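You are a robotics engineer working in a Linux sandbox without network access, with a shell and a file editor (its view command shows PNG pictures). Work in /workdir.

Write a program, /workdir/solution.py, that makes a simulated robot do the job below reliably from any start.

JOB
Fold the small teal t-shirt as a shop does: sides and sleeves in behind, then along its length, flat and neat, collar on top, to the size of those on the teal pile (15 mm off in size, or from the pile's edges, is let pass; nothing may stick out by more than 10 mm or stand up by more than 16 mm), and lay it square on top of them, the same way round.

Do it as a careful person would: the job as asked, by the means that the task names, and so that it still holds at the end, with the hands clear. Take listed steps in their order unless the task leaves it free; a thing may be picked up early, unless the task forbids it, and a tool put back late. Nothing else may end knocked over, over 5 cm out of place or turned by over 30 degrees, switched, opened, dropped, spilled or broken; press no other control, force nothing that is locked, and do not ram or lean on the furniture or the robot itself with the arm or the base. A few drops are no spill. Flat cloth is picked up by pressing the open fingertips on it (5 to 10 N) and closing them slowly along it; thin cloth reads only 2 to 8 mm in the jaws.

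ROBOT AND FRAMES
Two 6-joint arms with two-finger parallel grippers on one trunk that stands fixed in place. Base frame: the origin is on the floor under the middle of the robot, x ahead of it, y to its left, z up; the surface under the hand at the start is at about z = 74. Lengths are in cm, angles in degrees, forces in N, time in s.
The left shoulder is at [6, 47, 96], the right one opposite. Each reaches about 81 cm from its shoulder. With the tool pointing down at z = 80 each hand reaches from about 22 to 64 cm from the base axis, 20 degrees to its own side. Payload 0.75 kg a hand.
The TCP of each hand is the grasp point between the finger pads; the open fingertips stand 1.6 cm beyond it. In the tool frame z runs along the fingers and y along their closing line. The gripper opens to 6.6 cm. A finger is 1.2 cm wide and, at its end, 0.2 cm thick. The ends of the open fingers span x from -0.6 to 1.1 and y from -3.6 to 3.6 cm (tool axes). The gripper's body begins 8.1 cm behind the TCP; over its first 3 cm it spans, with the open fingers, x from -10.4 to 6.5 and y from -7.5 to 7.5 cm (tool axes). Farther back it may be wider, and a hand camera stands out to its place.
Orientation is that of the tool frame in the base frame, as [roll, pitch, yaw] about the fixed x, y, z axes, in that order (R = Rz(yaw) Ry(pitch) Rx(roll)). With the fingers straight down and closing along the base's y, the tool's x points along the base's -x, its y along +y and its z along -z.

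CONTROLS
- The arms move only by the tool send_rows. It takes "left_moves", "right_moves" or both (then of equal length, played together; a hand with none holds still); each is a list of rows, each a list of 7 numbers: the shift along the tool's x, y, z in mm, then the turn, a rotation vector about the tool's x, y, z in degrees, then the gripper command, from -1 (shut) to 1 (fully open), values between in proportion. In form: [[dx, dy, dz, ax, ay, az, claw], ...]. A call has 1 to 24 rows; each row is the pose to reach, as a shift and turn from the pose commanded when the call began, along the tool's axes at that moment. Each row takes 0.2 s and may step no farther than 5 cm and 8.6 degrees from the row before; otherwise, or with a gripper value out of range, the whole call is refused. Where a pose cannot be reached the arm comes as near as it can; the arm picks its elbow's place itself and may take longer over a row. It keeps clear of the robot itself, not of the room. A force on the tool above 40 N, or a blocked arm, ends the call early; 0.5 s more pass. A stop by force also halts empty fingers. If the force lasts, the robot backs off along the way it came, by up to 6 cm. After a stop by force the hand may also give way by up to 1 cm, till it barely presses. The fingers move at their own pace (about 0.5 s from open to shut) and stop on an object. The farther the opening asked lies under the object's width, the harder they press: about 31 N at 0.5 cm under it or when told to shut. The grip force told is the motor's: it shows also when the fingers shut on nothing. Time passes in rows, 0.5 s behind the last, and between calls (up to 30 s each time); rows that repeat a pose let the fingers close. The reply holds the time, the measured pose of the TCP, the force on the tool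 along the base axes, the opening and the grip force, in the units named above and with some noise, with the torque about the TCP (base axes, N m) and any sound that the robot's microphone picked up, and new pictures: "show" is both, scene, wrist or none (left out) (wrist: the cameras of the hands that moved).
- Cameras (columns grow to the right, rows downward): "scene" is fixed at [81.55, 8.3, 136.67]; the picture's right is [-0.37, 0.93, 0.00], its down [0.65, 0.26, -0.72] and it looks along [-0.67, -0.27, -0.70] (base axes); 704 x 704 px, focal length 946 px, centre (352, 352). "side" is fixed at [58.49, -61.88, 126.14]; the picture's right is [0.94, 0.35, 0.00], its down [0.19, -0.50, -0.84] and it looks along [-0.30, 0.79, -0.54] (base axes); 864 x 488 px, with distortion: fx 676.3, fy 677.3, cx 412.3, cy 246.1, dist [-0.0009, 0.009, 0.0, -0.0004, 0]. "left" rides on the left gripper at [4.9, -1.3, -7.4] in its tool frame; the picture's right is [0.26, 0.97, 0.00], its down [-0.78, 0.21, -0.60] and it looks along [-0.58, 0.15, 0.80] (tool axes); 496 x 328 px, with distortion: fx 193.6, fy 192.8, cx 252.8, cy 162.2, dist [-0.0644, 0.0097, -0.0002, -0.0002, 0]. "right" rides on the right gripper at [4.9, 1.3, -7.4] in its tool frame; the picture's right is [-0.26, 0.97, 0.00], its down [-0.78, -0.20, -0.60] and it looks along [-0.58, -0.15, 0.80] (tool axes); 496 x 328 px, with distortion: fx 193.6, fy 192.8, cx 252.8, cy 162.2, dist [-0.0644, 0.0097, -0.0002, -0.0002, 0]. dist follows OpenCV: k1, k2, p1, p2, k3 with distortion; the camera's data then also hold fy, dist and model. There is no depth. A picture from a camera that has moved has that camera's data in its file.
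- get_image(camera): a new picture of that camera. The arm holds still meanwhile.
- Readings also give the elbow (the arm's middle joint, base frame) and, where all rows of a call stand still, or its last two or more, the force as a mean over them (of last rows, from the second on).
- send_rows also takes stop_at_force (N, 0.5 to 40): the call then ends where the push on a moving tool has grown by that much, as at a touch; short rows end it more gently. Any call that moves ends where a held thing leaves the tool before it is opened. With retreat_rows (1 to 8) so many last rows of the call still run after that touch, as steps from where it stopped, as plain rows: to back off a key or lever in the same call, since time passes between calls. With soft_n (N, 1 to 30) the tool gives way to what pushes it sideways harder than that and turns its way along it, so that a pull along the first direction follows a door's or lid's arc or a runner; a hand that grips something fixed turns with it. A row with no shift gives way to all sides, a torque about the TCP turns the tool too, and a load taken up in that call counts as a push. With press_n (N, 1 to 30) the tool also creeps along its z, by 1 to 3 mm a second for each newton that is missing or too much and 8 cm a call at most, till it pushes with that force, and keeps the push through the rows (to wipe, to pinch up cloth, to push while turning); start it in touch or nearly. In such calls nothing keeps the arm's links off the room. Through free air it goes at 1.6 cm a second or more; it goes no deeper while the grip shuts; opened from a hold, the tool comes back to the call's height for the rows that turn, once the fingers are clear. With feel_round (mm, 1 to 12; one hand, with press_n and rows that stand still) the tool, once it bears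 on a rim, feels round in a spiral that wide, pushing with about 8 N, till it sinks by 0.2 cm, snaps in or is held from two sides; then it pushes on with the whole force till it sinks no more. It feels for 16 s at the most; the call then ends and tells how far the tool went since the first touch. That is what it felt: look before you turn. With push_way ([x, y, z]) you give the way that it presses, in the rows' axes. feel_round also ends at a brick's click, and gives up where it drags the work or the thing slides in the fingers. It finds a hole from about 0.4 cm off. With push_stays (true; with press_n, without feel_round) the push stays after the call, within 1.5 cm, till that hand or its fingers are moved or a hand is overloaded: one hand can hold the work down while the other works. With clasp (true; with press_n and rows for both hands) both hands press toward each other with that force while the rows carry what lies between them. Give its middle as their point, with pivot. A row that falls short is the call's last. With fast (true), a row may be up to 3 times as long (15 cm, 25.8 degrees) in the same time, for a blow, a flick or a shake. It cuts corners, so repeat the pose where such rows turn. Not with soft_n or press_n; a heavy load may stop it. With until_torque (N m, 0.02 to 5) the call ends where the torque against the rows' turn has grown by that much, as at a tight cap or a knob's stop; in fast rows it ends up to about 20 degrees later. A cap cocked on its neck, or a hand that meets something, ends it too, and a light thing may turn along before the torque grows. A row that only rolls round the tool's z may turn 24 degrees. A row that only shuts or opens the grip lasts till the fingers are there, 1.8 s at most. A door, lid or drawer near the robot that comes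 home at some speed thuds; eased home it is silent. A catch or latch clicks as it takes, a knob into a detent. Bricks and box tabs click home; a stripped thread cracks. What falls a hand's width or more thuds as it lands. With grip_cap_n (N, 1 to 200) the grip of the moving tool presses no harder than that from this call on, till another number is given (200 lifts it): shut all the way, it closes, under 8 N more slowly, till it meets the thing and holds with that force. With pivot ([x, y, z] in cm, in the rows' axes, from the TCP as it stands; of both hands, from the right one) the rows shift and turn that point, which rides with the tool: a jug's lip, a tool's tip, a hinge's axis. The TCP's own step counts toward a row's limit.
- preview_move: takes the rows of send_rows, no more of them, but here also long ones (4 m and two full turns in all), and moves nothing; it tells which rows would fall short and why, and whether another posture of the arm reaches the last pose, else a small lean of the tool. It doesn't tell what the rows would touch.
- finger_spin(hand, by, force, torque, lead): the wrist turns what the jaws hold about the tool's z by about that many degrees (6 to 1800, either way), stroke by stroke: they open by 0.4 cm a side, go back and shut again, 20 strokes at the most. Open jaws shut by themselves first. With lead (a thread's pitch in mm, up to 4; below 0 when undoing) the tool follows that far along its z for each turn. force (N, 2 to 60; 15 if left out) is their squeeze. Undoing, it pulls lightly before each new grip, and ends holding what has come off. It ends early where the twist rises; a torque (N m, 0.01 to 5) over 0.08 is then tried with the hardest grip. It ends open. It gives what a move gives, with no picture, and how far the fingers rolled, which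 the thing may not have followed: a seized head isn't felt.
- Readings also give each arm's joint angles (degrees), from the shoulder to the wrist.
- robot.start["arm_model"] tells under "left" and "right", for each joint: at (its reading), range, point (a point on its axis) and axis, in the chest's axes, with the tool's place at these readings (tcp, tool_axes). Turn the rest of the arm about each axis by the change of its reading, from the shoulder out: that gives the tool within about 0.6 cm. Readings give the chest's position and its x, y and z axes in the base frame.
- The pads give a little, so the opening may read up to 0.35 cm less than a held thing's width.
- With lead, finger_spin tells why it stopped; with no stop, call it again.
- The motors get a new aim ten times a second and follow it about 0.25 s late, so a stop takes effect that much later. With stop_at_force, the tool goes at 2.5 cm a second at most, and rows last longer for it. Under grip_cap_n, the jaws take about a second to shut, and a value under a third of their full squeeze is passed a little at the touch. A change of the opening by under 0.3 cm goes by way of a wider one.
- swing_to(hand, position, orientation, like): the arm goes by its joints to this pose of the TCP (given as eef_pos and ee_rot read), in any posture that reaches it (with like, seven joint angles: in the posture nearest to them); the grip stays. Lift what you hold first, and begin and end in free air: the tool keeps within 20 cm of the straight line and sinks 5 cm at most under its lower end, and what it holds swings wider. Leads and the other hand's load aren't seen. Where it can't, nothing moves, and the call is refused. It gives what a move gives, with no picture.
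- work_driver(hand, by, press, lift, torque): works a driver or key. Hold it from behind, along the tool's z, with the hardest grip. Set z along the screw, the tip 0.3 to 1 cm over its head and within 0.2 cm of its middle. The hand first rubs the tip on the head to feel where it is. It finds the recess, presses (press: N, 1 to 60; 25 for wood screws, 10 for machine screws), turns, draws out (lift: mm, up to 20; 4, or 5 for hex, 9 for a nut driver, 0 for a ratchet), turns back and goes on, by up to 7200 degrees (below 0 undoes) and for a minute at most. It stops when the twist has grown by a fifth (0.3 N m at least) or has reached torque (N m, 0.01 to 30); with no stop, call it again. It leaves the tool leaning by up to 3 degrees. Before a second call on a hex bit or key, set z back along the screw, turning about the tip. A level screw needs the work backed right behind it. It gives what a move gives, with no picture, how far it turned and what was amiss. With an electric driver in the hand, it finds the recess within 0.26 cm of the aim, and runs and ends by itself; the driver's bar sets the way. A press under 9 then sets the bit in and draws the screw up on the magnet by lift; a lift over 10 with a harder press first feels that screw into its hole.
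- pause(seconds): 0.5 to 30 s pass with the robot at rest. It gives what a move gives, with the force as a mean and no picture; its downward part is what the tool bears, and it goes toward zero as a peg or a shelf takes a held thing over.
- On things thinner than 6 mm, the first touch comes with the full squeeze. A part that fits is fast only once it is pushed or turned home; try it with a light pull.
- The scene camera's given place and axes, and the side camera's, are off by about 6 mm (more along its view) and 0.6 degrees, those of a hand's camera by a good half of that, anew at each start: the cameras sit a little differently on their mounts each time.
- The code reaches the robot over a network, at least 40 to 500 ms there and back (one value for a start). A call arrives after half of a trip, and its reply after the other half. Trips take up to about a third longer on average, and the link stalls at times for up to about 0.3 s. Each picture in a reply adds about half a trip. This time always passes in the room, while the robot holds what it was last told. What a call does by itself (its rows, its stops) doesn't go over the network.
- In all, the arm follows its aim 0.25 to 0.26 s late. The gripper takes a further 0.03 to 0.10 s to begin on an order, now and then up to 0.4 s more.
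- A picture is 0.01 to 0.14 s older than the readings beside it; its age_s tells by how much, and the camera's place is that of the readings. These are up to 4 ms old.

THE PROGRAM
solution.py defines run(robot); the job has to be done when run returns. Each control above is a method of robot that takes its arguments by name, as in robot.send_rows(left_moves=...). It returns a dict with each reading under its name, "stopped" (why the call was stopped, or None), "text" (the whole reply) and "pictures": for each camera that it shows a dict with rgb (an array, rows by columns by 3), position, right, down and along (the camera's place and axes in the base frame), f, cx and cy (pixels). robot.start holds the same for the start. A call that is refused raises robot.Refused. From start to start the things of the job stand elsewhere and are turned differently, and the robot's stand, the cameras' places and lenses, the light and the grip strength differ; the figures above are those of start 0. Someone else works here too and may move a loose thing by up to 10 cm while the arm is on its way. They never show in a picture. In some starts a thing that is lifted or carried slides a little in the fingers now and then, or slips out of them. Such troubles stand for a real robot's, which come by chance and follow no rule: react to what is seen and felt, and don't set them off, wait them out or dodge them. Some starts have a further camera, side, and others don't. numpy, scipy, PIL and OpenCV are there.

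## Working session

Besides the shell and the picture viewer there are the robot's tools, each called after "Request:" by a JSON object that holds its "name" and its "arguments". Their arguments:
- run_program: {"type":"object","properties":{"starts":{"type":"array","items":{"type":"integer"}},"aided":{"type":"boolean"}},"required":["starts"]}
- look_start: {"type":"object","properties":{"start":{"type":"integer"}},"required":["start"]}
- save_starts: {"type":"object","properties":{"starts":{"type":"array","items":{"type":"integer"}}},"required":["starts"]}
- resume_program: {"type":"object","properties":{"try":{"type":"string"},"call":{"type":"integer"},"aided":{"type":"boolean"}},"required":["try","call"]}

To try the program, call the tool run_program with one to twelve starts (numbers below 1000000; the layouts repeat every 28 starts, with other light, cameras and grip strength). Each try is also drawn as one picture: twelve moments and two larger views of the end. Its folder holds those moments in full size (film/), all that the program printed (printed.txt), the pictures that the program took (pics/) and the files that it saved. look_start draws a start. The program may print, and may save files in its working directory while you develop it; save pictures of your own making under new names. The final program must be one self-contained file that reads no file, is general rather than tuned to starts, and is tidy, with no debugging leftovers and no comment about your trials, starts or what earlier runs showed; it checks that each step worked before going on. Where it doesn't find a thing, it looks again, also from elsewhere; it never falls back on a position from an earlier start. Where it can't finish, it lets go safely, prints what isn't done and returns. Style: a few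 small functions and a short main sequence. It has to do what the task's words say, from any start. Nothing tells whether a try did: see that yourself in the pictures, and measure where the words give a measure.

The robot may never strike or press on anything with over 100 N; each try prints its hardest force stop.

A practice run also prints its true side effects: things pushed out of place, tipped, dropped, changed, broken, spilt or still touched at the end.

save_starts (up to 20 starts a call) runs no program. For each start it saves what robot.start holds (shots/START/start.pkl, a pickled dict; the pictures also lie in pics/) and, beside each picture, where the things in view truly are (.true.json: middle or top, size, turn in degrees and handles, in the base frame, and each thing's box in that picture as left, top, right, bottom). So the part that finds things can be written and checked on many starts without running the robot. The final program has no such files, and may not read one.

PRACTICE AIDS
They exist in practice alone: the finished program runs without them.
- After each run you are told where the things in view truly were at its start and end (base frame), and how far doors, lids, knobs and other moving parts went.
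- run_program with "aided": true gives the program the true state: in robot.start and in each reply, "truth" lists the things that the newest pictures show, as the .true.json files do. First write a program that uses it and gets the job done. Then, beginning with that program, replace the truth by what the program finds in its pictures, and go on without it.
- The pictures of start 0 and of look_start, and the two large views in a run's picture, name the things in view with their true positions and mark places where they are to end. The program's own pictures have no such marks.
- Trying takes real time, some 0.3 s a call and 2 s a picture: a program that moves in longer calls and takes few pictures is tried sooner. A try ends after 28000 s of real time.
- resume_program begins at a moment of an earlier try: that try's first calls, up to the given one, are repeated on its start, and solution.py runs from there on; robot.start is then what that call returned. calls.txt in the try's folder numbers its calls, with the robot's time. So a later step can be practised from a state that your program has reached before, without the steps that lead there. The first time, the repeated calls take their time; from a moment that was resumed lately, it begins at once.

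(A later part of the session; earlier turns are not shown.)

View /workdir/tmp/a.png

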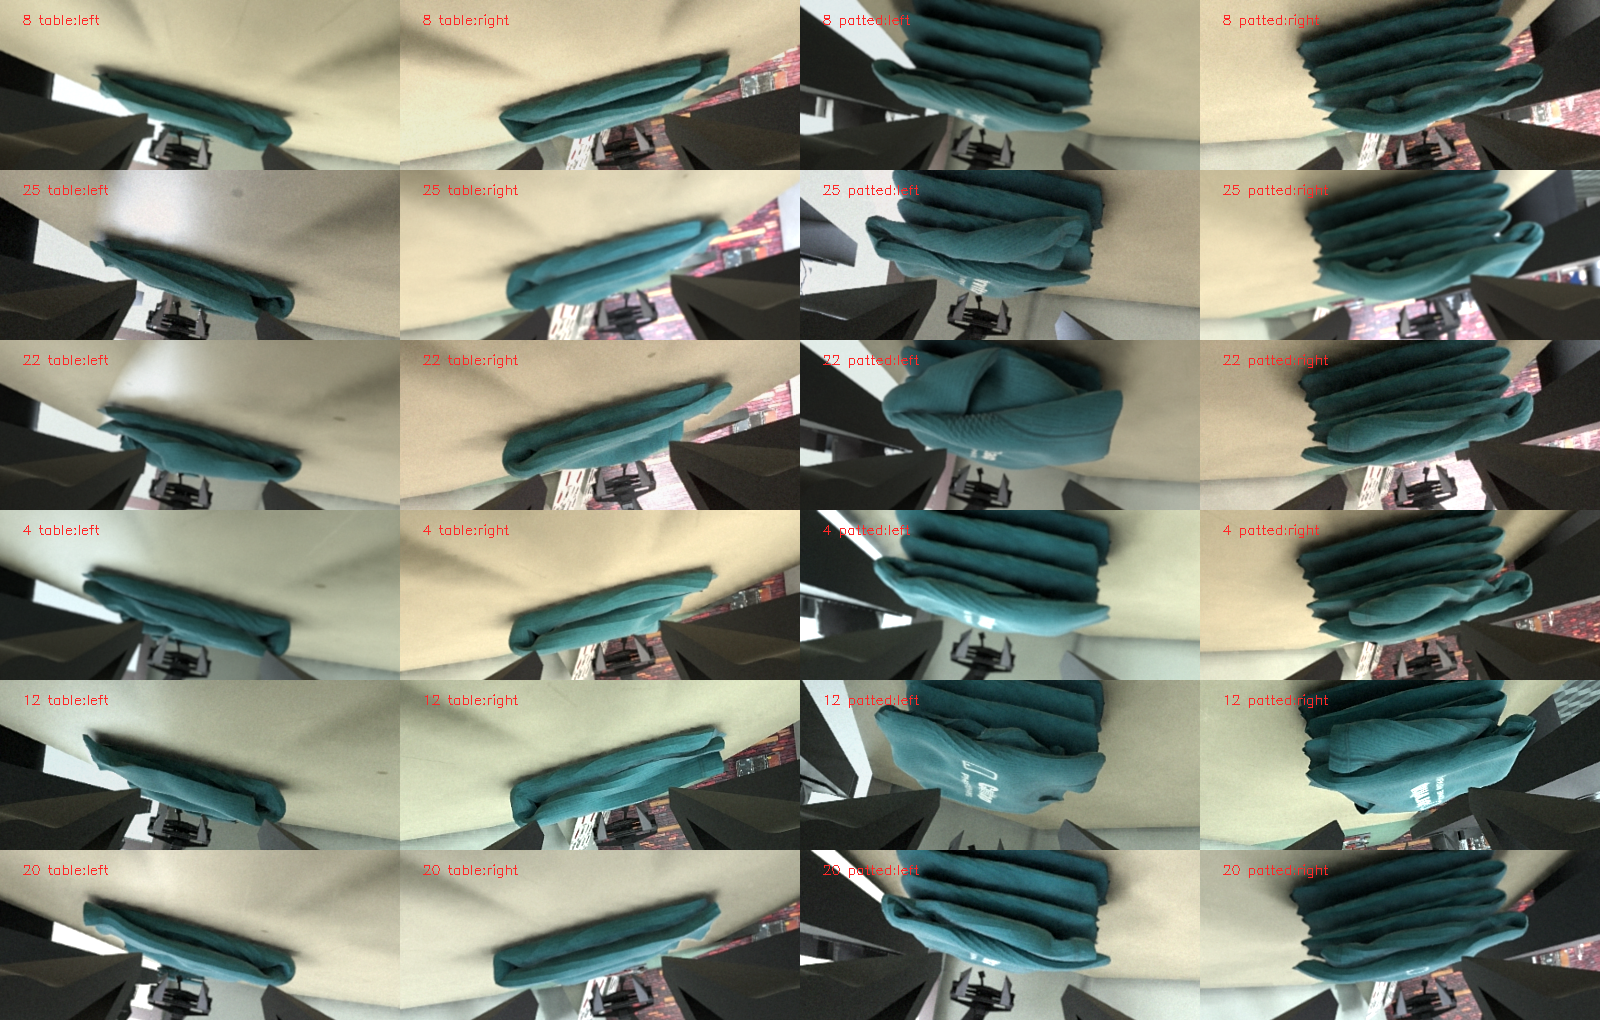

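```bash
cd /workdir && cat dev/core.py
```

```text
import cv2
import numpy as np
from scipy.ndimage import map_coordinates

TABLE = 74.0
SIDE = {"left": 1, "right": -1}
UP = np.array([0.0, 0.0, 1.0])
TIP = np.array([0.25, 0.0, 1.6])  # middle of the fingertips in the tool frame
WRIST = np.array([0.0, 0.0, -20.0])  # where the wrist's axes meet, in the tool frame
ARM_LENGTH = 60.58  # from the shoulder to the wrist
OPEN = 6.6

# Half the outline of the flat shirt: (along it from the hem, to its left, height of the edge).
HALF_SHIRT = [(0, 15.15, 0.3), (23.25, 15.2, 0.15), (21.6, 18.95, 0.25), (29.8, 24.15, 0.25), (30.9, 23.15, 0.2),
              (33.95, 17.85, 0.15), (36.45, 12.75, 0.15), (39.07, 6.45, 0.1), (40.25, 5.05, 0.1), (39.1, 3.0, 0.15),
              (38.75, 0.8, 0.15)]
# The same for the top shirt of the pile, from its middle.
HALF_PILE = [(-9.5, 7, 5.35), (-8.5, 8, 5.35), (7, 8.65, 5.35), (8.2, 5.6, 5.35), (9.5, 4.5, 5.35), (8.6, 2.2, 5.35)]
PILE_HEIGHT = 6.1


class Trouble(Exception):
    """A step cannot be done."""


# ---------------------------------------------------------------- geometry

def turn(vector):
    """Rotation matrix of a rotation vector in degrees."""
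    return cv2.Rodrigues(np.radians(np.asarray(vector, float)))[0]


def turn_vector(matrix):
    return np.degrees(cv2.Rodrigues(matrix)[0].ravel())


def place(frame, points):
    """Base coordinates of points given in a frame (x, y, yaw) that lies on the table."""
    return np.asarray(points, float) @ turn(UP * frame[2]).T + [frame[0], frame[1], TABLE]


def pointing(yaw, ahead=0.0, aside=0.0):
    """Tool axes: fingers down and closing across the heading yaw, then leant to point ahead and to the left."""
    return turn(UP * yaw) @ turn([0, -ahead, 0]) @ turn([aside, 0, 0]) @ np.diag([-1.0, 1.0, -1.0])


def mirrored(half):
    half = np.array(half, float)
    return np.vstack([half, half[::-1] * [1, -1, 1]])


# ---------------------------------------------------------------- arms

class Arm:
    """Kinematics of one arm, with the errors of its readings and the lag of its soft joints."""
    JOINTS = [0, 1, 3, 4, 5, 6]
    # Expected size of the errors: joint zeros, arm's foot, camera's turn and shift on its mount, blur of edges.
    ERROR_SIZE = np.array([1.2, 0.3, 0.3, 3, 2, 3.5, 0.6, 0.6, 0.3, 0.3, 0.3, 0.3, 0.25, 0.25, 0.2, 0.5])

    def __init__(self, name, start):
        model = start["arm_model"][name]
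        self.name = name
        self.axes = np.array(model["axis"])[self.JOINTS]
        self.points = np.array(model["point"])[self.JOINTS] + start["chest position"]
        self.zero = np.array(model["at"])[self.JOINTS]
        self.limits = np.array(model["range"])[self.JOINTS]
        self.tool = turn(turn_vector(np.array(model["tool_axes"]).T @ pointing(0))) @ pointing(0)
        self.tcp = np.array(model["tcp"]) + start["chest position"]
        self.error = np.zeros(len(self.ERROR_SIZE))
        self.q = self.aim = self.zero
        self.gap = self.opening = start[name + "_finger_gap"]
        self.goal = self.tip()
        self.sunk = np.zeros(3)  # how far pressing has taken the commanded pose beyond the true one

    def forward(self, q):
        """TCP, tool axes and Jacobian at the joint angles q."""
        axes, points, rot, shift = [], [], np.eye(3), np.zeros(3)
        for axis, point, angle in zip(self.axes, self.points, q - self.zero):
            axes.append(rot @ axis)
            points.append(rot @ point + shift)
            rot = rot @ turn(axis * angle)
            shift = points[-1] - rot @ point
        tcp = rot @ self.tcp + shift
        return tcp, rot @ self.tool, np.hstack([np.radians(np.cross(axes, tcp - points)), axes]).T

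    def inverse(self, tcp, rot, q):
        for _ in range(20):
            at, axes, jac = self.forward(q)
            miss = np.r_[tcp - at, turn_vector(rot @ axes.T)]
            if np.abs(miss).max() < 0.005:
                break
            q = q + np.linalg.solve(jac.T @ jac + 1e-4 * np.eye(6), jac.T @ miss).clip(-15, 15)
        return q

    def true_pose(self, q, error):
        tcp, rot, _ = self.forward(q + error[:6])
        return tcp + error[6:9], rot

    def tip(self):
        """Where the fingertips truly are, and the tool's axes."""
        tcp, rot = self.true_pose(self.q, self.error)
        return tcp + rot @ TIP, rot

    def yaw_at(self, tip, rot):
        """Heading of the hand, counted so that the wrist never has to roll past its stop."""
        own = np.degrees(np.arctan2(*(tip - self.points[1])[1::-1]))
        return own + (np.degrees(np.arctan2(-rot[0, 1], rot[1, 1])) - own + 180) % 360 - 180

    def reaches(self, tip, rot):
        """Whether the elbow stays a little bent there, and the upper arm above its stop."""
        wrist = tip + rot @ (WRIST - TIP) - self.error[6:9] - self.points[1]
        bend = np.degrees(np.arccos(min(1, np.linalg.norm(wrist) / ARM_LENGTH)))
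        return bend > 13 and bend + np.degrees(np.arcsin(wrist[2] / np.linalg.norm(wrist))) > 10

    def lean_to_reach(self, tip, rot, level=False):
        """The tool axes, leant just as far as it takes to get there; if asked, so that the fingertips stay level."""
        axis = np.cross(rot[:, 2], tip - self.points[1])
        if level:
            axis = rot[:, 1] * (axis @ rot[:, 1])
        step = turn(0.25 * axis / np.linalg.norm(axis))
        for _ in range(240):
            if self.reaches(tip, rot):
                return rot
            rot = step @ rot
        raise Trouble(f"the {self.name} hand cannot reach {tip.round()}")

    def joints_for(self, tip, rot, near):
        zeros = self.error[:6]
        q = self.inverse(tip - rot @ TIP - self.error[6:9], rot, near + zeros) - zeros
        if np.any(q < self.limits[:, 0]) or np.any(q > self.limits[:, 1]):
            raise Trouble(f"the {self.name} arm has no posture for {tip.round()}")
        return q

    def lever(self, q):
        return np.linalg.norm((self.forward(q)[0] - self.points[1])[:2])

    def lag_range(self, q):
        """How far weight and friction leave each joint off its aim, after moving forward and backward."""
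        lever = self.lever(q)
        return (np.array([-0.06, 0.004 * lever, 0.1, -0.15, -0.2, -0.2]),
                np.array([0.06, 0.03 * lever, 0.85, 0.15, 0.2, 0.2]))

    def aims_for(self, path):
        """Joint aims that make the fingertips follow the path in spite of the lag."""
        q, lag, aims = self.q, self.q - self.aim, []
        for tip, rot, _ in path:
            before, q = q, self.joints_for(tip, rot, q)
            lag = np.clip(lag - 4 * (q - before), *self.lag_range(q))
            aims.append(q - lag)
        return aims

    def rows_for(self, aims, openings):
        origin, axes, _ = self.forward(self.aim)
        origin, self.sunk = origin + self.sunk, np.zeros(3)
        poses = [self.forward(q)[:2] for q in aims]
        return [np.r_[10 * axes.T @ (tcp - origin), turn_vector(axes.T @ rot), min(1, 2 * opening / OPEN - 1)].tolist()
                for (tcp, rot), opening in zip(poses, openings)]

    def read(self, reply):
        roll, pitch, yaw = reply[self.name + "_ee_rot"]
        rot = turn(UP * yaw) @ turn([0, pitch, 0]) @ turn([roll, 0, 0])
        rounded = np.array(reply[self.name + "_joint angles"])[self.JOINTS]
        self.q = (rounded + self.inverse(np.array(reply[self.name + "_eef_pos"]), rot, rounded)) / 2
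        self.aim = self.q - np.clip(self.q - self.aim, *self.lag_range(self.q))
        self.gap = reply[self.name + "_finger_gap"]


class Hands:
    """Moves the fingertips of both arms. A stop is (place of the fingertips, tool axes, opening)."""

    def __init__(self, robot):
        self.robot = robot
        self.arms = {name: Arm(name, robot.start) for name in SIDE}

    def __getitem__(self, name):
        return self.arms[name]

    def send(self, rows, **options):
        reply = self.robot.send_rows(**{name + "_moves": r for name, r in rows.items()}, **options)
        for name, arm in self.arms.items():
            arm.read(reply)
            if reply["stopped"]:
                arm.sunk = np.zeros(3)
            elif name in rows and "press_n" in options:
                arm.sunk = arm.tip()[1] @ options.get("push_way", UP) * options["press_n"] * (arm.lever(arm.q) / 100) ** 2
        return reply

    def leg(self, ends, step):
        """Equally many poses for each hand on the straight way between its two stops."""
        changes = {}
        for name, (a, b) in ends.items():
            spin = UP * (self[name].yaw_at(*b[:2]) - self[name].yaw_at(*a[:2]))
            changes[name] = b[0] - a[0], spin, turn_vector(a[1].T @ turn(-spin) @ b[1])
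        count = int((np.linalg.norm(list(changes.values()), axis=2) / [step, 6, 6]).max()) + 1
        poses = {name: [] for name in ends}
        for name, (a, b) in ends.items():
            shift, spin, tilt = changes[name]
            for t in np.arange(1, count + 1) / count:
                tip, rot = a[0] + t * shift, turn(t * spin) @ a[1] @ turn(t * tilt)
                poses[name].append((tip, self[name].lean_to_reach(tip, rot), b[2]))
        return poses

    def move(self, stops, speed=18.0, **options):
        """Take each named hand through its list of stops, in step with the other."""
        paths = {name: [] for name in stops}
        last = {name: (self[name].tip()[0], self[name].goal[1]) for name in stops}
        for together in zip(*stops.values()):
            ahead = dict(zip(stops, together))
            for name, poses in self.leg({name: (last[name], ahead[name]) for name in stops}, 0.2 * speed).items():
                paths[name] += poses
            last = ahead
        aims = {name: np.array([self[name].aim] + self[name].aims_for(paths[name])) for name in stops}
        times = self.row_times(aims)
        if any(self[name].sunk.any() for name in stops):
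            times = np.r_[1e-6, times]
        for chunk in np.array_split(times, (len(times) + 23) // 24):
            rows = {}
            for name in stops:
                arm = self[name]
                arm.sunk *= "press_n" not in options
                part = np.array([np.interp(chunk, np.arange(len(joint)), joint) for joint in aims[name].T]).T
                openings = [paths[name][int(np.ceil(t)) - 1][2] for t in chunk]
                rows[name] = arm.rows_for(part, openings)
                arm.aim, arm.opening, arm.goal = part[-1], openings[-1], last[name][:2]
            reply = self.send(rows, **options)
            if reply["stopped"] or "out of reach" in reply["text"]:
                for name in stops:
                    self[name].goal = self[name].tip()
                return reply["stopped"] or "a pose was out of reach"
        return None

    def row_times(self, aims):
        """Where along the lists of aims the rows lie; a step that is too long for one row gets several."""
        size = 0
        for name, joints in aims.items():
            poses = [self[name].forward(q) for q in joints]
            size = np.maximum(size, [max(np.linalg.norm(b[0] - a[0]) / 4.8, np.linalg.norm(turn_vector(a[1].T @ b[1])) / 8.2)
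                                     for a, b in zip(poses, poses[1:])])
        return np.concatenate([i + np.arange(1, int(s) + 2) / (int(s) + 1) for i, s in enumerate(size)])

    def press(self, name, force, openings, shift=0.0):
        """Press straight down while the fingers go through the openings and the hand shifts along their line."""
        rows = [[0, 10 * shift * (i + 1) / len(openings), 0, 0, 0, 0, min(1, 2 * opening / OPEN - 1)]
                for i, opening in enumerate(openings)]
        self[name].opening = openings[-1]
        return self.send({name: rows}, press_n=force, push_way=(-UP @ self[name].tip()[1]).tolist())["stopped"]

    def look(self, name):
        return View(self[name], self.robot.get_image(camera=name)["pictures"][name])


# ---------------------------------------------------------------- seeing

class View:
    """One picture of a hand camera."""

    def __init__(self, arm, picture):
        self.arm, self.q, self.picture = arm, arm.q, picture
        tcp, rot, _ = arm.forward(arm.q)
        self.mount = rot.T @ (picture["position"] - tcp)
        self.axes = rot.T @ np.array([picture["right"], picture["down"], picture["along"]]).T
        rgb = cv2.GaussianBlur(picture["rgb"].astype(np.float32), (0, 0), 0.8)
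        rgb[self.fingers(arm.gap)] = np.nan
        self.red = rgb[..., 0]
        self.teal = (rgb[..., 1:].mean(-1) - self.red) / (rgb.sum(-1) + 25)

    def fingers(self, gap):
        """Mask of the hand's own fingers."""
        mask = np.zeros(self.picture["rgb"].shape[:2], np.uint8)
        corners = np.array([(0.25 + way * half, gap / 2 + out, z) for way in (-1, 1)
                            for half, thick, z in ((1.1, 0.8, 1.9), (2.7, 2.9, -3.6), (2.7, 2.9, -7))
                            for out in (-0.5, thick)])
        for way in (-1, 1):
            pixels = self.lens((corners * [1, way, 1] - self.mount) @ self.axes)
            cv2.fillConvexPoly(mask, cv2.convexHull(pixels.clip(-3000, 3000).astype(np.int32)), 1)
        return mask > 0

    def lens(self, seen):
        pic = self.picture
        xy = seen[..., :2] / np.maximum(seen[..., 2:], 0.05)
        r2 = np.minimum((xy ** 2).sum(-1, keepdims=True), 4)
        k1, k2, p1, p2, k3 = pic.get("dist", np.zeros(5))
        xy = xy * (1 + r2 * (k1 + r2 * (k2 + r2 * k3)) + 2 * (xy @ [p2, p1])[..., None]) + r2 * [p2, p1]
        return xy * [pic["f"], pic.get("fy", pic["f"])] + [pic["cx"], pic["cy"]]

    def camera(self, error=None):
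        error = self.arm.error if error is None else error
        tcp, rot = self.arm.true_pose(self.q, error)
        return tcp + rot @ (self.mount + error[12:15]), rot @ turn(error[9:12]) @ self.axes

    def pixels(self, points, error=None):
        position, axes = self.camera(error)
        return self.lens((points - position) @ axes)

    def sample(self, pixels):
        """Tealness and red level at these pixels; NaN where the picture does not show them."""
        return [map_coordinates(layer, [pixels[..., 1], pixels[..., 0]], order=1, cval=np.nan)
                for layer in (self.teal, self.red)]

    def cloth(self, points):
        """1 where cloth shows at these points, -1 where something light does, 0 where it is unknown."""
        teal, red = self.sample(self.pixels(points))
        return 1.0 * (teal > 0.09) - ((teal < 0.05) & (red > 70))

    def edges(self, points, normals, reach):
        """Seek the step from cloth to table within reach pixels of the points: which have one, its pixel, its normal."""
        start = self.pixels(points)
        across = (self.pixels(points + 0.1 * np.cross(normals, UP)) - start) @ [[0, -1], [1, 0]]
        across /= np.linalg.norm(across, axis=1, keepdims=True) + 1e-9
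        steps = np.arange(-reach - 4, reach + 4.1, 0.5)
        teal, red = self.sample(start[:, None] + across[:, None] * steps[:, None])
        is_edge = (teal[:, :-16] > 0.09) & (teal[:, 16:] < 0.05) & (red[:, 16:] > np.maximum(60, 1.3 * red[:, :-16]))
        slope = np.nan_to_num(red[:, 9:-7] - red[:, 7:-9])
        best = (slope * is_edge)[:, 1:-1].argmax(1) + 1
        each = np.arange(len(points))
        before, peak, after = (slope[each, best + i] for i in (-1, 0, 1))
        found = is_edge[each, best] & (peak > 4) & (peak >= np.maximum(before, after))
        offset = steps[8 + best] + 0.25 * (after - before) / np.maximum(2 * peak - before - after, 1e-3)
        return found, (start + across * offset[:, None])[found], across[found]


def along_outline(corners, counts):
    """Points on the sides of a clockwise polygon, so many on each, and their outward normals."""
    sides = np.roll(corners, -1, 0) - corners
    normals = np.cross(UP, sides)
    which = np.repeat(np.arange(len(corners)), counts)
    share = np.concatenate([(np.arange(n) + 1) / (n + 1) for n in counts])
    return corners[which] + share[:, None] * sides[which], (normals / np.linalg.norm(normals, axis=1, keepdims=True))[which]


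def point_counts(corners):
    return (np.linalg.norm(np.roll(corners, -1, 0) - corners, axis=1) / 0.6).astype(int)


def refine(misses, guess, prior, spread, scale):
    """A few robust Gauss-Newton steps on misses(x); prior and spread hold what the data leave open."""
    for _ in range(3):
        miss = misses(guess)
        jac = np.array([misses(guess + 0.01 * step) - miss for step in np.eye(len(guess))]).T / 0.01
        weighted = jac.T / (scale ** 2 + miss ** 2) / 4
        guess = guess - np.linalg.solve(weighted @ jac + np.diag(spread ** -2.0),
                                        weighted @ miss + (guess - prior) / spread ** 2)
    return guess


def edge_misses(view, points, edges, error):
    found, pixels, across = edges
    return ((view.pixels(points[found], error) - pixels) * across).sum(1) + error[15]


def search(views, shape, guess, reach, turns):
    """Shift and turn the polygon shape(guess) to where it best covers the cloth in the views, with table all round it."""
    corners = shape(np.r_[0, 0, 0, guess[3:]]) - UP * TABLE
    middle = (corners.max(0) + corners.min(0)) / 2
    steps = np.arange(-reach - 32.0, reach + 33)
    grid = place(guess, middle) + np.stack(np.meshgrid(steps, steps, [0], indexing="ij"), -1)[:, :, 0]
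    seen = np.clip(sum(view.cloth(grid) for view in views), -1, 1).astype(np.float32)
    best = (-np.inf, None)
    for yaw in guess[2] + np.array(turns):
        inside = np.zeros((65, 65), np.float32)
        cv2.fillPoly(inside, [np.round(place((32, 32, yaw), corners - middle)[:, 1::-1]).astype(np.int32)], 1)
        rim = cv2.dilate(inside, np.ones((7, 7))) - inside
        fit = cv2.matchTemplate(seen, inside / inside.sum() - rim / rim.sum(), cv2.TM_CCORR)
        i, j = np.unravel_index(fit.argmax(), fit.shape)
        if fit[i, j] > best[0]:
            best = fit[i, j], np.r_[place((*grid[i + 32, j + 32, :2], yaw), -middle)[:2], yaw, guess[3:]]
    return best[1]


def fit_outline(views, shape, guess, spread, reaches=(16, 8, 4)):
    """Fit the numbers x of the polygon shape(x) to the cloth's edges; also gives the share of it that was seen to fit."""
    x, counts = np.array(guess, float), point_counts(shape(guess))
    for reach in reaches:
        edges = [view.edges(*along_outline(shape(x), counts), reach) for view in views]

        def misses(trial):
            points = along_outline(shape(trial), counts)[0]
            return np.concatenate([edge_misses(v, points, e, v.arm.error) for v, e in zip(views, edges)])
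        x = refine(misses, x, np.array(guess, float), np.array(spread, float), reach / 5)
    return x, np.any([found for found, _, _ in edges], axis=0).mean()


def calibrate(hands, views, frame):
    """Fit the errors of both arms together with the frame of the flat shirt; also gives each view's miss in pixels."""
    shirt = mirrored(HALF_SHIRT)
    points, normals = along_outline(shirt, point_counts(shirt))
    spread = np.r_[20, 20, 20, Arm.ERROR_SIZE, Arm.ERROR_SIZE]
    prior = np.r_[frame, np.zeros(len(spread) - 3)]
    x = np.r_[frame, hands["left"].error, hands["right"].error]
    for reach in (30, 20, 10, 5, 3):
        edges = [view.edges(place(x, points), normals @ turn(UP * x[2]).T, reach) for view in views]

        def misses(trial):
            errors = dict(zip(SIDE, np.split(trial[3:], 2)))
            return [edge_misses(v, place(trial, points), e, errors[v.arm.name]) for v, e in zip(views, edges)]
        x = refine(lambda trial: np.concatenate(misses(trial)), x, prior, spread, reach / 5)
        hands["left"].error, hands["right"].error = np.split(x[3:], 2)
    return x[:3], [np.abs(m).mean() if len(m) > 30 else np.inf for m in misses(x)]
```

```bash
cd /workdir && cat dev/steps.py
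```

```text
# ---------------------------------------------------------------- finding things

# Where the left hand looks from (x, y, z, yaw, lean ahead, lean aside); the right hand mirrors it.
SURVEY = [(36, 12, 106, 0, -10, 0), (33, 2, 96, 75, 0, 0), (52, 4, 92, 50, 0, -25), (48, 13, 86, 10, -5, 0),
          (38, 24, 94, -45, 25, 0), (29, 8, 87, -70, 0, 0), (42, 4, 94, -160, 0, 0), (44, 10, 100, -90, 0, 0)]
OVERVIEWS = [[(35, 11, 98, 75, -10, 0), (53, 11, 95, 75, -12, 0)], [(45, 14, 102, 20, -10, 0), (30, 14, 100, 20, -5, 0)]]
PARK = (38, 32, 100, -30, 0, 0)


def posed(name, spec):
    x, y, z, yaw, ahead, aside = spec
    return np.array([x, SIDE[name] * y, z], float), pointing(SIDE[name] * yaw, ahead, SIDE[name] * aside), OPEN


def park(hands):
    hands.move({name: [posed(name, PARK)] for name in SIDE})


def shirt_outline(x):
    """x: the frame at the middle of the hem, then for each folded side, right first, its width at hem and shoulder."""
    left, right = (np.array([(0, fold[0], 0.6), (41.75 - 0.416 * fold[1], fold[1], 0.5)] + HALF_SHIRT[7:]
                            if len(fold) else HALF_SHIRT) for fold in (x[5:7], x[3:5]))
    return place(x, np.vstack([left, right[::-1] * [1, -1, 1]]))


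def packet_outline(x):
    """x: the frame at the middle of the folded shirt, half its length, and half its width at the fold and the collar."""
    return place(x, mirrored([(-x[3], x[4], 1), (x[3], x[5], 0.8)]))


def pile_outline(x):
    return place(x, mirrored(HALF_PILE))


def stacked_outline(x):
    return packet_outline(x) + UP * PILE_HEIGHT


def survey(hands):
    """Find the flat shirt, and learn from its outline how far the arms are off their readings."""
    for _ in range(3):
        park(hands)
        views = []
        for name in SIDE:
            for spec in SURVEY + [PARK]:
                hands.move({name: [posed(name, spec)] * 2})
                views.append(hands.look(name))
        frame, misses = calibrate(hands, views, search(views, shirt_outline, np.array([25.0, 0, 0]), 30, range(-180, 180, 4)))
        note("survey", frame, np.array(misses), hands["left"].error, hands["right"].error)
        if np.percentile(misses, 80, method="lower") < 1:
            return frame
        for arm in hands.arms.values():
            arm.error = 0 * arm.error
    raise Trouble("no flat teal shirt was found")


def look_over_table(hands, attempt):
    views = []
    for spec in OVERVIEWS[attempt]:
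        hands.move({name: [posed(name, spec)] * 2 for name in SIDE})
        views += [hands.look(name) for name in SIDE]
    return views


def look_over_pile(hands, frame, attempt):
    views = []
    for yaw in [(-50, 30, 110), (150, 70, -10, -90)][attempt]:
        rot = pointing(yaw, -15)
        hands.move({"right": [(place(frame, UP * (PILE_HEIGHT + 15 + 5 * attempt)) - rot[:, 0] * 7, rot, OPEN)] * 2})
        views.append(hands.look("right"))
    return views


def locate(hands, what, shape, guess, reach=12, turns=(0,)):
    """The numbers x with which shape(x) fits the thing near the guess; looks again from elsewhere if the fit is poor."""
    views, guess = [], np.array(guess, float)
    spread = np.r_[5, 5, 10, np.full(len(guess) - 3, 2.5)]
    mark(hands, "ov " + what)
    for attempt in range(2):
        on_pile = shape in (pile_outline, stacked_outline)
        views += look_over_pile(hands, guess, attempt) if on_pile else look_over_table(hands, attempt)
        starts = [search(views, shape, guess, reach, range(angle - 21, angle + 22, 3)) for angle in turns]
        fits = [fit_outline(views, shape, start, spread, (24, 16, 8, 3)) for start in starts]
        x, share = max(fits, key=lambda fit: fit[1])
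        note("fit", what, x, np.array([f[1] for f in fits]), "guess", guess[:3], "start", starts[0][:3])
        if share > 0.6:
            mark(hands, "fit " + what, "side", outline=shape(x), x=x)
            return x
    raise Trouble(f"the {what} is not to be seen in its proper shape")


# ---------------------------------------------------------------- handling

def raised(stop, height):
    return (stop[0] + UP * height, *stop[1:])


def heading(yaw):
    return turn(UP * yaw)[:, 0]


def is_near(frame, goal, distance, angle):
    return np.linalg.norm(frame[:2] - goal[:2]) < distance and abs(frame[2] - goal[2]) < angle


def drag(hands, start, goal, contacts):
    """Press the fingertips on the cloth, slide it to the goal, then turn it; gives the frame that the hands got to.

    A contact is a stop in the cloth's frame.
    """
    ways = {name: [(place(f, spot), hands[name].lean_to_reach(place(f, spot) - 2 * UP, turn(UP * f[2]) @ rot, level=True), opening)
                   for f in (start, np.r_[goal[:2], start[2]], goal)] for name, (spot, rot, opening) in contacts.items()}
    hands.move({name: [raised(way[0], height) for height in (10, 4, 0.8)] for name, way in ways.items()})
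    hands.move({name: [(*hands[name].tip(), way[0][2])] * 6 for name, way in ways.items()}, press_n=3)
    hands.move({name: [(np.r_[tip[:2], hands[name].tip()[0][2]], rot, opening) for tip, rot, opening in way[1:]]
                for name, way in ways.items()}, speed=5, press_n=3)
    mark(hands, "dragged")
    left = hands["left"]
    yaw = start[2] + left.yaw_at(*left.tip()) - left.yaw_at(*ways["left"][0][:2])
    reached = np.r_[place((*left.tip()[0][:2], yaw), -np.array(contacts["left"][0]))[:2], yaw]
    hands.move({name: [(*raised(hands[name].tip(), height), way[0][2]) for height in (2, 12)] for name, way in ways.items()})
    return reached


class Grip:
    """A pinch at the cloth's edge: one fingertip stands bite inside it, the other comes over the table from outside.

    The hand has the heading yaw; outside is to its left if side is 1, and to its right if it is -1.
    """

    def __init__(self, arm, edge, yaw, side, bite, least=0.12, lean=0.0, dip=2.5):
        self.arm, self.name, self.edge, self.side, self.bite, self.dip = arm, arm.name, edge, side, bite, dip
        self.least = least
        self.rot, self.ahead, self.out = pointing(yaw, lean), heading(yaw), heading(yaw + 90 * side)

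    def spot(self):
        """Where the inner fingertip stands."""
        return np.r_[(self.edge - self.out * self.bite)[:2], TABLE]

    def stop(self):
        span = self.bite + 1.3
        away = (self.edge - self.arm.points[1]) * [1, 1, 0]
        tip = self.spot() + self.out * span / 2 - 0.25 * away / np.linalg.norm(away)
        rot = self.rot
        for spot in (tip - UP, self.spot()):
            rot = self.arm.lean_to_reach(spot, rot, level=True)
        return tip, turn(-self.ahead * self.side * self.dip) @ rot, span

    def hover(self):
        return (*raised(self.stop(), 8)[:2], OPEN)

    def find_edge(self, view):
        steps = np.arange(-3.5, 3.5, 0.05)
        lines = self.edge + steps[:, None, None] * self.out + np.linspace(-0.4, 0.4, 5)[:, None] * self.ahead
        shift = steps[np.cumsum(view.cloth(lines).sum(1)).argmax()]
        note("edge shift", shift)
        self.edge = self.edge + shift * self.out

    def holds(self):
        return 0.07 < self.arm.gap < 1.8


def pinch(hands, grip):
    """Gather the cloth against the inner fingertip; bite deeper if the fingers come up empty."""
    name, arm, force = grip.name, grip.arm, P["force"]
    for attempt in range(4):
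        if arm.tip()[0][2] < TABLE + 3:
            hands.move({name: [(*raised(arm.tip(), 1), 0)] * 2})
            release(hands, {name: grip.out})
        hands.move({name: [grip.hover()] * 2})
        mark(hands, "hover " + name)
        grip.find_edge(hands.look(name))
        hands.move({name: [raised(grip.stop(), height) for height in (5, 3, grip.edge[2] - TABLE + 0.6)]}, speed=10)
        hands.press(name, force, [arm.opening] * 6)
        mark(hands, "pressed " + name, name)
        for _ in range(3):
            steps = list(np.linspace(arm.gap, 0, int(arm.gap / 0.32) + 1)[1:]) + [0, 0]
            if not hands.press(name, force, steps, -P["follow"] * grip.side * arm.gap / 2):
                break
        mark(hands, "pinched " + name, name)
        if grip.holds() and (arm.gap >= grip.least or attempt > 1):
            return
        grip.bite += 0.4
    raise Trouble(f"the {name} hand gets no hold of the cloth")


def follow(hands, grips, stop, points, speed=10):
    """Take the hands through stop(grip, *point) for all points, going on after a halt; tells if they still hold."""
    for _ in range(4):
        ways = {grip.name: [stop(grip, *point) for point in points] for grip in grips}
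        halted = hands.move(ways, speed=speed)
        if not halted or not all(grip.holds() for grip in grips):
            return all(grip.holds() for grip in grips)
        nearest = np.argmin([np.linalg.norm(tip - grips[0].arm.tip()[0]) for tip, _, _ in ways[grips[0].name]])
        points = points[min(nearest + 1, len(points) - 1):]
    raise Trouble(f"the hands keep being halted ({halted})")


def lift(hands, grips, stop, points):
    """Pinch and raise the cloth; if a hand loses it, lay it back and take hold again."""
    for _ in range(3):
        for grip in grips:
            if not grip.holds():
                pinch(hands, grip)
        if follow(hands, grips, stop, points):
            return
        hands.move({grip.name: [(grip.spot() + UP * (0.8 if grip.holds() else 5), grip.stop()[1], 0)] for grip in grips}, speed=10)
        for grip in grips:
            grip.bite += 0 if grip.holds() else 0.4
    raise Trouble("the cloth keeps slipping from the fingers")


def carry(hands, grips, stop, points, speed=10):
    if not follow(hands, grips, stop, points, speed):
        raise Trouble("the cloth slipped from the fingers")


def release(hands, outs, opening=2.6):
    """Open the fingers and brush the pinched edge out flat, each hand in its direction."""
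    hands.move({name: [(hands[name].goal[0] + out * far + UP * high, hands[name].goal[1], opening)
                       for far, high in ((0.2, 0.1), (0.9, 0.3), (2.9, 1.1), (3, 6))] for name, out in outs.items()}, speed=7)


# ---------------------------------------------------------------- steps

WORK_PLACE = np.array([27.2, 0.6, 0.0])  # frame of the shirt at which both hands reach its hem and its sleeves
PACKET_PLACE = np.array([38.0, 11.0, 180.0])
HALF_WIDTH = 8.7


def slide_shirt(hands, shirt):
    for _ in range(4):
        if is_near(shirt, WORK_PLACE, 1.5, 3):
            return shirt
        way = WORK_PLACE[:2] - shirt[:2]
        along = 22 + 10 * way[0] / max(4, np.linalg.norm(way))
        contacts = {name: ((along, 13 * side, 0.1), pointing(-40 * side), 4) for name, side in SIDE.items()}
        shirt = locate(hands, "shirt", shirt_outline, drag(hands, shirt, WORK_PLACE, contacts))
    raise Trouble("the shirt does not slide to where both hands reach it")


def fold_side(hands, shirt, side):
    """Fold one side in, with one hand at its cuff and the other at the corner of the hem."""
    far, near = ("left", "right")[::side]
    yaw, inward = shirt[2], heading(shirt[2] - 90 * side)
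    cuff = Grip(hands[far], place(shirt, (P["su"], side * (18.95 + 0.634 * (P["su"] - 21.6)), 0.3)), yaw + 32 * side, side, P["sb"])
    hem = Grip(hands[near], place(shirt, (P["hu"], 15.15 * side, 0.3)), yaw + 30 * side, side, P["hb"])

    def stop(grip, across, up):
        reach, share = (place(shirt, (0, side * P["fold"], 0)) - grip.spot()) @ inward, (across + 1) / 2
        tip = grip.spot() + inward * (2 * share * reach - P["short"][grip is hem] * max(across, 0)) + UP * (0.3 + up * reach)
        if grip is hem:
            return tip + UP * 0.7 * share, turn([30 * side * share, 0, 0]) @ turn(UP * -33 * side * share) @ grip.stop()[1], 0
        return tip + UP * (P["lay"] + 0.15 * side) * share, pointing(yaw - 32 * side * across), 0

    hands.move({far: [raised(cuff.hover(), 6), cuff.hover()], near: [(np.array([33, -10 * side, 92]), *hem.hover()[1:]), hem.hover()]})
    lift(hands, [cuff, hem], stop, [(-0.8, 0.35), (-0.4, 0.65), (0, P["apex"])])
    mark(hands, "top")
    carry(hands, [cuff, hem], stop, [(0.45, 0.42), (0.8, 0.08), (1, 0)])
    mark(hands, "laid", "left", "right", "side")
    release(hands, {far: heading(yaw - 125 * side), near: inward})
    hands.move({name: [(hands[name].goal[0] + [0, 20 * s, 8], pointing(0), OPEN)] for name, s in SIDE.items()})
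    return locate(hands, f"side{side}", shirt_outline, np.r_[shirt, HALF_WIDTH, HALF_WIDTH])


def fold_length(hands, strip):
    """Lay the hem on the collar, holding it by both corners."""
    yaw, ahead = strip[2], heading(strip[2])
    widths = {"right": strip[3:5], "left": strip[5:7]}
    grips = [Grip(hands[name], place(strip, (0, side * (widths[name][0] - P["lin"]), 0.4)), yaw - P["lh"] * side, -side, P["lb"], 0.17, lean=38, dip=P["ldip"])
             for name, side in SIDE.items()]
    hem_middle, shoulder_middle = (widths["left"] - widths["right"]) / 2
    skew = heading(yaw + 90) * (shoulder_middle - hem_middle)

    def stop(grip, across, up):
        reach, share = (place(strip, (P["uf"], 0, 0)) - grip.spot()) @ ahead, (across + 1) / 2
        tip = grip.spot() + share * (2 * reach * ahead + skew + UP * P["llay"]) + UP * up * reach
        return tip, turn(UP * -grip.side * (2 * P["lh"] - 180) * share) @ grip.stop()[1], 0

    hands.move({grip.name: [(grip.hover()[0] + [8, 8 * SIDE[grip.name], 8], *grip.hover()[1:]), grip.hover()] for grip in grips})
    lift(hands, grips, stop, [(-0.9, 0.2), (-0.5, 0.55), (0, 0.85)])
    mark(hands, "top3", "side")
    carry(hands, grips, stop, [(0.3, 0.72 + P["over"]), (0.65, 0.37 + P["over"])])
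    mark(hands, "mid3", "left", "right", "side")
    carry(hands, grips, stop, [(0.88, 0.13 + P["over"] / 2), (1, 0)])
    mark(hands, "laid3", "left", "right", "side")
    release(hands, {name: heading(yaw + (P["lh"] - 90) * side) for name, side in SIDE.items()})
    hands.move({name: [posed(name, (50, 18, 92, -40, 10, 0))] for name in SIDE})
    middle = place(strip, (30, shoulder_middle, 0))
    return locate(hands, "packet", packet_outline, [*middle[:2], yaw, 10.3, HALF_WIDTH, HALF_WIDTH])


def turn_packet(hands, packet):
    """Slide the folded shirt round till its fold lies ahead, so that turning it over brings the collar ahead."""
    for _ in range(5):
        if is_near(packet, PACKET_PLACE, 2.5, 7):
            return packet
        angle = np.clip(PACKET_PLACE[2] - packet[2], -110, 110)
        goal = np.r_[PACKET_PLACE[:2], packet[2] + angle]
        park(hands)
        reached = drag(hands, packet, goal, {"left": (UP * 1.5, pointing(-50 - packet[2]), OPEN)})
        packet = locate(hands, "turned", packet_outline, np.r_[reached, packet[3:]])
    raise Trouble("the folded shirt does not slide round")


def travel(pile, goal):
    """How far the pile goes toward its collar and to its left, and how far it turns, on an arc to the goal."""
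    return turn(-UP * (pile[2] + goal[2]) / 2) @ (goal - pile[:3])


def shared_place(pile):
    """The frame within reach of both hands to which the pile is shoved most easily."""
    places = [np.array([x, -17.0, yaw]) for x in range(36, 43) for yaw in range(0, 21, 2)]
    return min(places, key=lambda goal: abs(travel(pile, goal)[0]) + 0.3 * abs(goal[0] - 38) + 0.05 * abs(goal[2] - 8))


def shove(hands, pile, goal):
    """Push the lowest shirt of the pile from its side along an arc, allowing for the fingers' slip along that side."""
    forward, leftward, angle = travel(pile, goal)
    side, slip = -np.sign(leftward), np.clip(0.6 * forward, -3.5, 3.5)
    along = np.clip((53 * np.radians(angle) + 9 * side * forward) / leftward - slip / 2, -5, 5)
    way = []
    for t in np.linspace(-3 / abs(leftward), 1, 7):
        chord = turn(UP * angle * (t - 1) / 2) @ (goal - pile[:3]) * np.sinc(t * angle / 360) / np.sinc(angle / 360)
        frame = pile[:3] + t * np.r_[chord[:2], angle]
        tip = place(frame, (along + t * slip, 9 * side, P["pz"]))
        way.append((tip, hands["right"].lean_to_reach(tip, pointing(frame[2] - 90 * side, 40), level=True), OPEN))
    hands.move({"right": [raised(way[0], height) for height in (15, 3, 1, 0)]})
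    mark(hands, "beside", "side")
    hands.move({"right": way[1:]}, speed=6)
    mark(hands, "shoved", "side"); note("along", along, "goal", goal)
    back = way[-1][0] + 2 * heading(goal[2] + 90 * side)
    hands.move({"right": [(back + UP * height, *way[-1][1:]) for height in (1, 15)]})


def move_pile(hands, pile, goal, shape):
    for _ in range(4):
        if is_near(pile, goal, 3, 12):
            return pile
        aim = goal if abs(goal[1] - pile[1]) > 2 * abs(goal[0] - pile[0]) else np.r_[place(goal, (0, 12 * np.sign(-30 - goal[1]), 0))[:2], goal[2]]
        shove(hands, pile, aim)
        pile = locate(hands, "pile", shape, np.r_[aim, pile[3:]])
    raise Trouble("the pile does not slide")


def stack(hands, packet, pile):
    """Lift the folded shirt by its fold, and pour it on the pile the other side up."""
    edge = np.r_[place(packet, (-packet[3], 0, 0))[:2], packet[2] - 180]
    grips = [Grip(hands[name], place(edge, (0, P["tv"] * side, 1)), edge[2] - 90 * side, side, P["tb"], 0.33, lean=30, dip=4) for name, side in SIDE.items()]

    def stop(grip, frame, along, height, pitch):
        rot = turn(UP * frame[2]) @ turn([0, -pitch, 0]) @ pointing(-90 * grip.side, 30)
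        return place(frame, (along + grip.bite * (1 if frame is pile else -1), P["tv"] * grip.side, height)), rot, 0

    hands.move({grip.name: [raised(grip.hover(), 8), grip.hover()] for grip in grips})
    lift(hands, grips, stop, [(edge, -1, 3, 0), (edge, -6, 8, 0)])
    carry(hands, grips, stop, [(edge, -10, 15, 0), (edge, -10, 25, 0), (pile, 8, 28, 0)])
    mark(hands, "hung", "side", "left", "right")
    pour = [(7, 18), (5, 16), (0, 13), (-5, 8.5 + P["ph"]), (-9, 4.5 + P["ph"] / 2), (P["end"], P["eh"])]
    carry(hands, grips, stop, [(pile, along, PILE_HEIGHT + height + P["ph"], 0) for along, height in pour[:3]], speed=8)
    mark(hands, "draped", "side", "left", "right")
    carry(hands, grips, stop, [(pile, along, PILE_HEIGHT + height, P["pitch"]) for along, height in pour[3:]], speed=7)
    mark(hands, "placed", "side", "left", "right")
    release(hands, {name: -heading(pile[2]) for name in SIDE}, 3.5)
    profile(hands, pile, PILE_HEIGHT, "poured")
    pat(hands, pile, PILE_HEIGHT, P["pats"])
    profile(hands, pile, PILE_HEIGHT, "patted")
    park(hands)
    return locate(hands, "stack", stacked_outline, np.r_[pile, packet[3:]])


def profile(hands, frame, base, tag):
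    hands.move({n: [(place(frame, (0, s * v, base + h)), pointing(frame[2] - 90 * s, lean), OPEN) for v, h, lean in ((11, 10, 40), (14, 4, 62), (14, 4, 62))] for n, s in SIDE.items()})
    mark(hands, tag, "left", "right", "side", frame=frame, base=base)
    hands.move({n: [(place(frame, (-4, s * 11, base + 9)), pointing(frame[2] - 90 * s, 40), OPEN)] for n, s in SIDE.items()})


def pat(hands, frame, base, spots):
    for u, v, opening in spots:
        stops = {n: (place(frame, (u, s * v, base + 1.8)), pointing(frame[2] - 90 * s, 45), opening) for n, s in SIDE.items()}
        hands.move({n: [raised(stop, 4), stop] for n, stop in stops.items()}, speed=8)
        for n in SIDE: hands.press(n, 3, [opening] * 8)
        mark(hands, "pat")
        hands.move({n: [raised(stop, 4)] for n, stop in stops.items()}, speed=8)


def experiment(robot):
    if RESUME:
        hands = resumed(robot); tag, _, state = RESUME; x = state["x"]; home = state.get("home")
    else:
        P.update(VAR.get(layout(robot), {}) if "truth" in robot.start else {})
        hands = Hands(robot); tag = "start"
    note(P)
    step = ["start", "fit shirt", "fit side-1", "fit side1", "fit packet", "fit turned", "ready"].index(tag)
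    if step < 1: x = slide_shirt(hands, survey(hands))
    if step < 2: x = fold_side(hands, x, -1)
    if step < 3: x = fold_side(hands, x, 1)
    if P["until"] < 4: return
    if step < 4: x = fold_length(hands, x)
    if P["until"] < 5: return
    if step < 6: x = turn_packet(hands, x)
    if step < 6:
        f = np.r_[x[:2], x[2] - 180]; profile(hands, f, 0, "table")
        if P["tpats"]: pat(hands, f, 0, P["tpats"]); profile(hands, f, 0, "ironed"); x = locate(hands, "turned", packet_outline, x)
        park(hands)
        home = locate(hands, "pile", pile_outline, [38, -43, 0], 25, range(-135, 181, 45))
        pile = move_pile(hands, home, shared_place(home), pile_outline)
        mark(hands, "ready", x=x, home=home, pile=pile)
    else: pile = state["pile"]
    top = stack(hands, x, pile)
    move_pile(hands, np.r_[pile, top[3:]], home, stacked_outline)
    park(hands)
    mark(hands, "done", "side", "scene")


P = dict(force=4, follow=1.3, fold=9.6, su=27.5, sb=1.5, hu=1.5, hb=2.2, short=(0.0, 0.4), lay=1.45, apex=0.76,
         lin=1.5, lh=108, lb=2.1, ldip=3, uf=20.4, llay=2.2, over=0.08, pz=1.1, tv=6.5, tb=3, ph=-0.7, end=-11, eh=1.8, pitch=0, until=9,
         pats=[(-7.5, 7.0, 2), (-7.5, 4, 2)], tpats=[])
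VAR = {}
```

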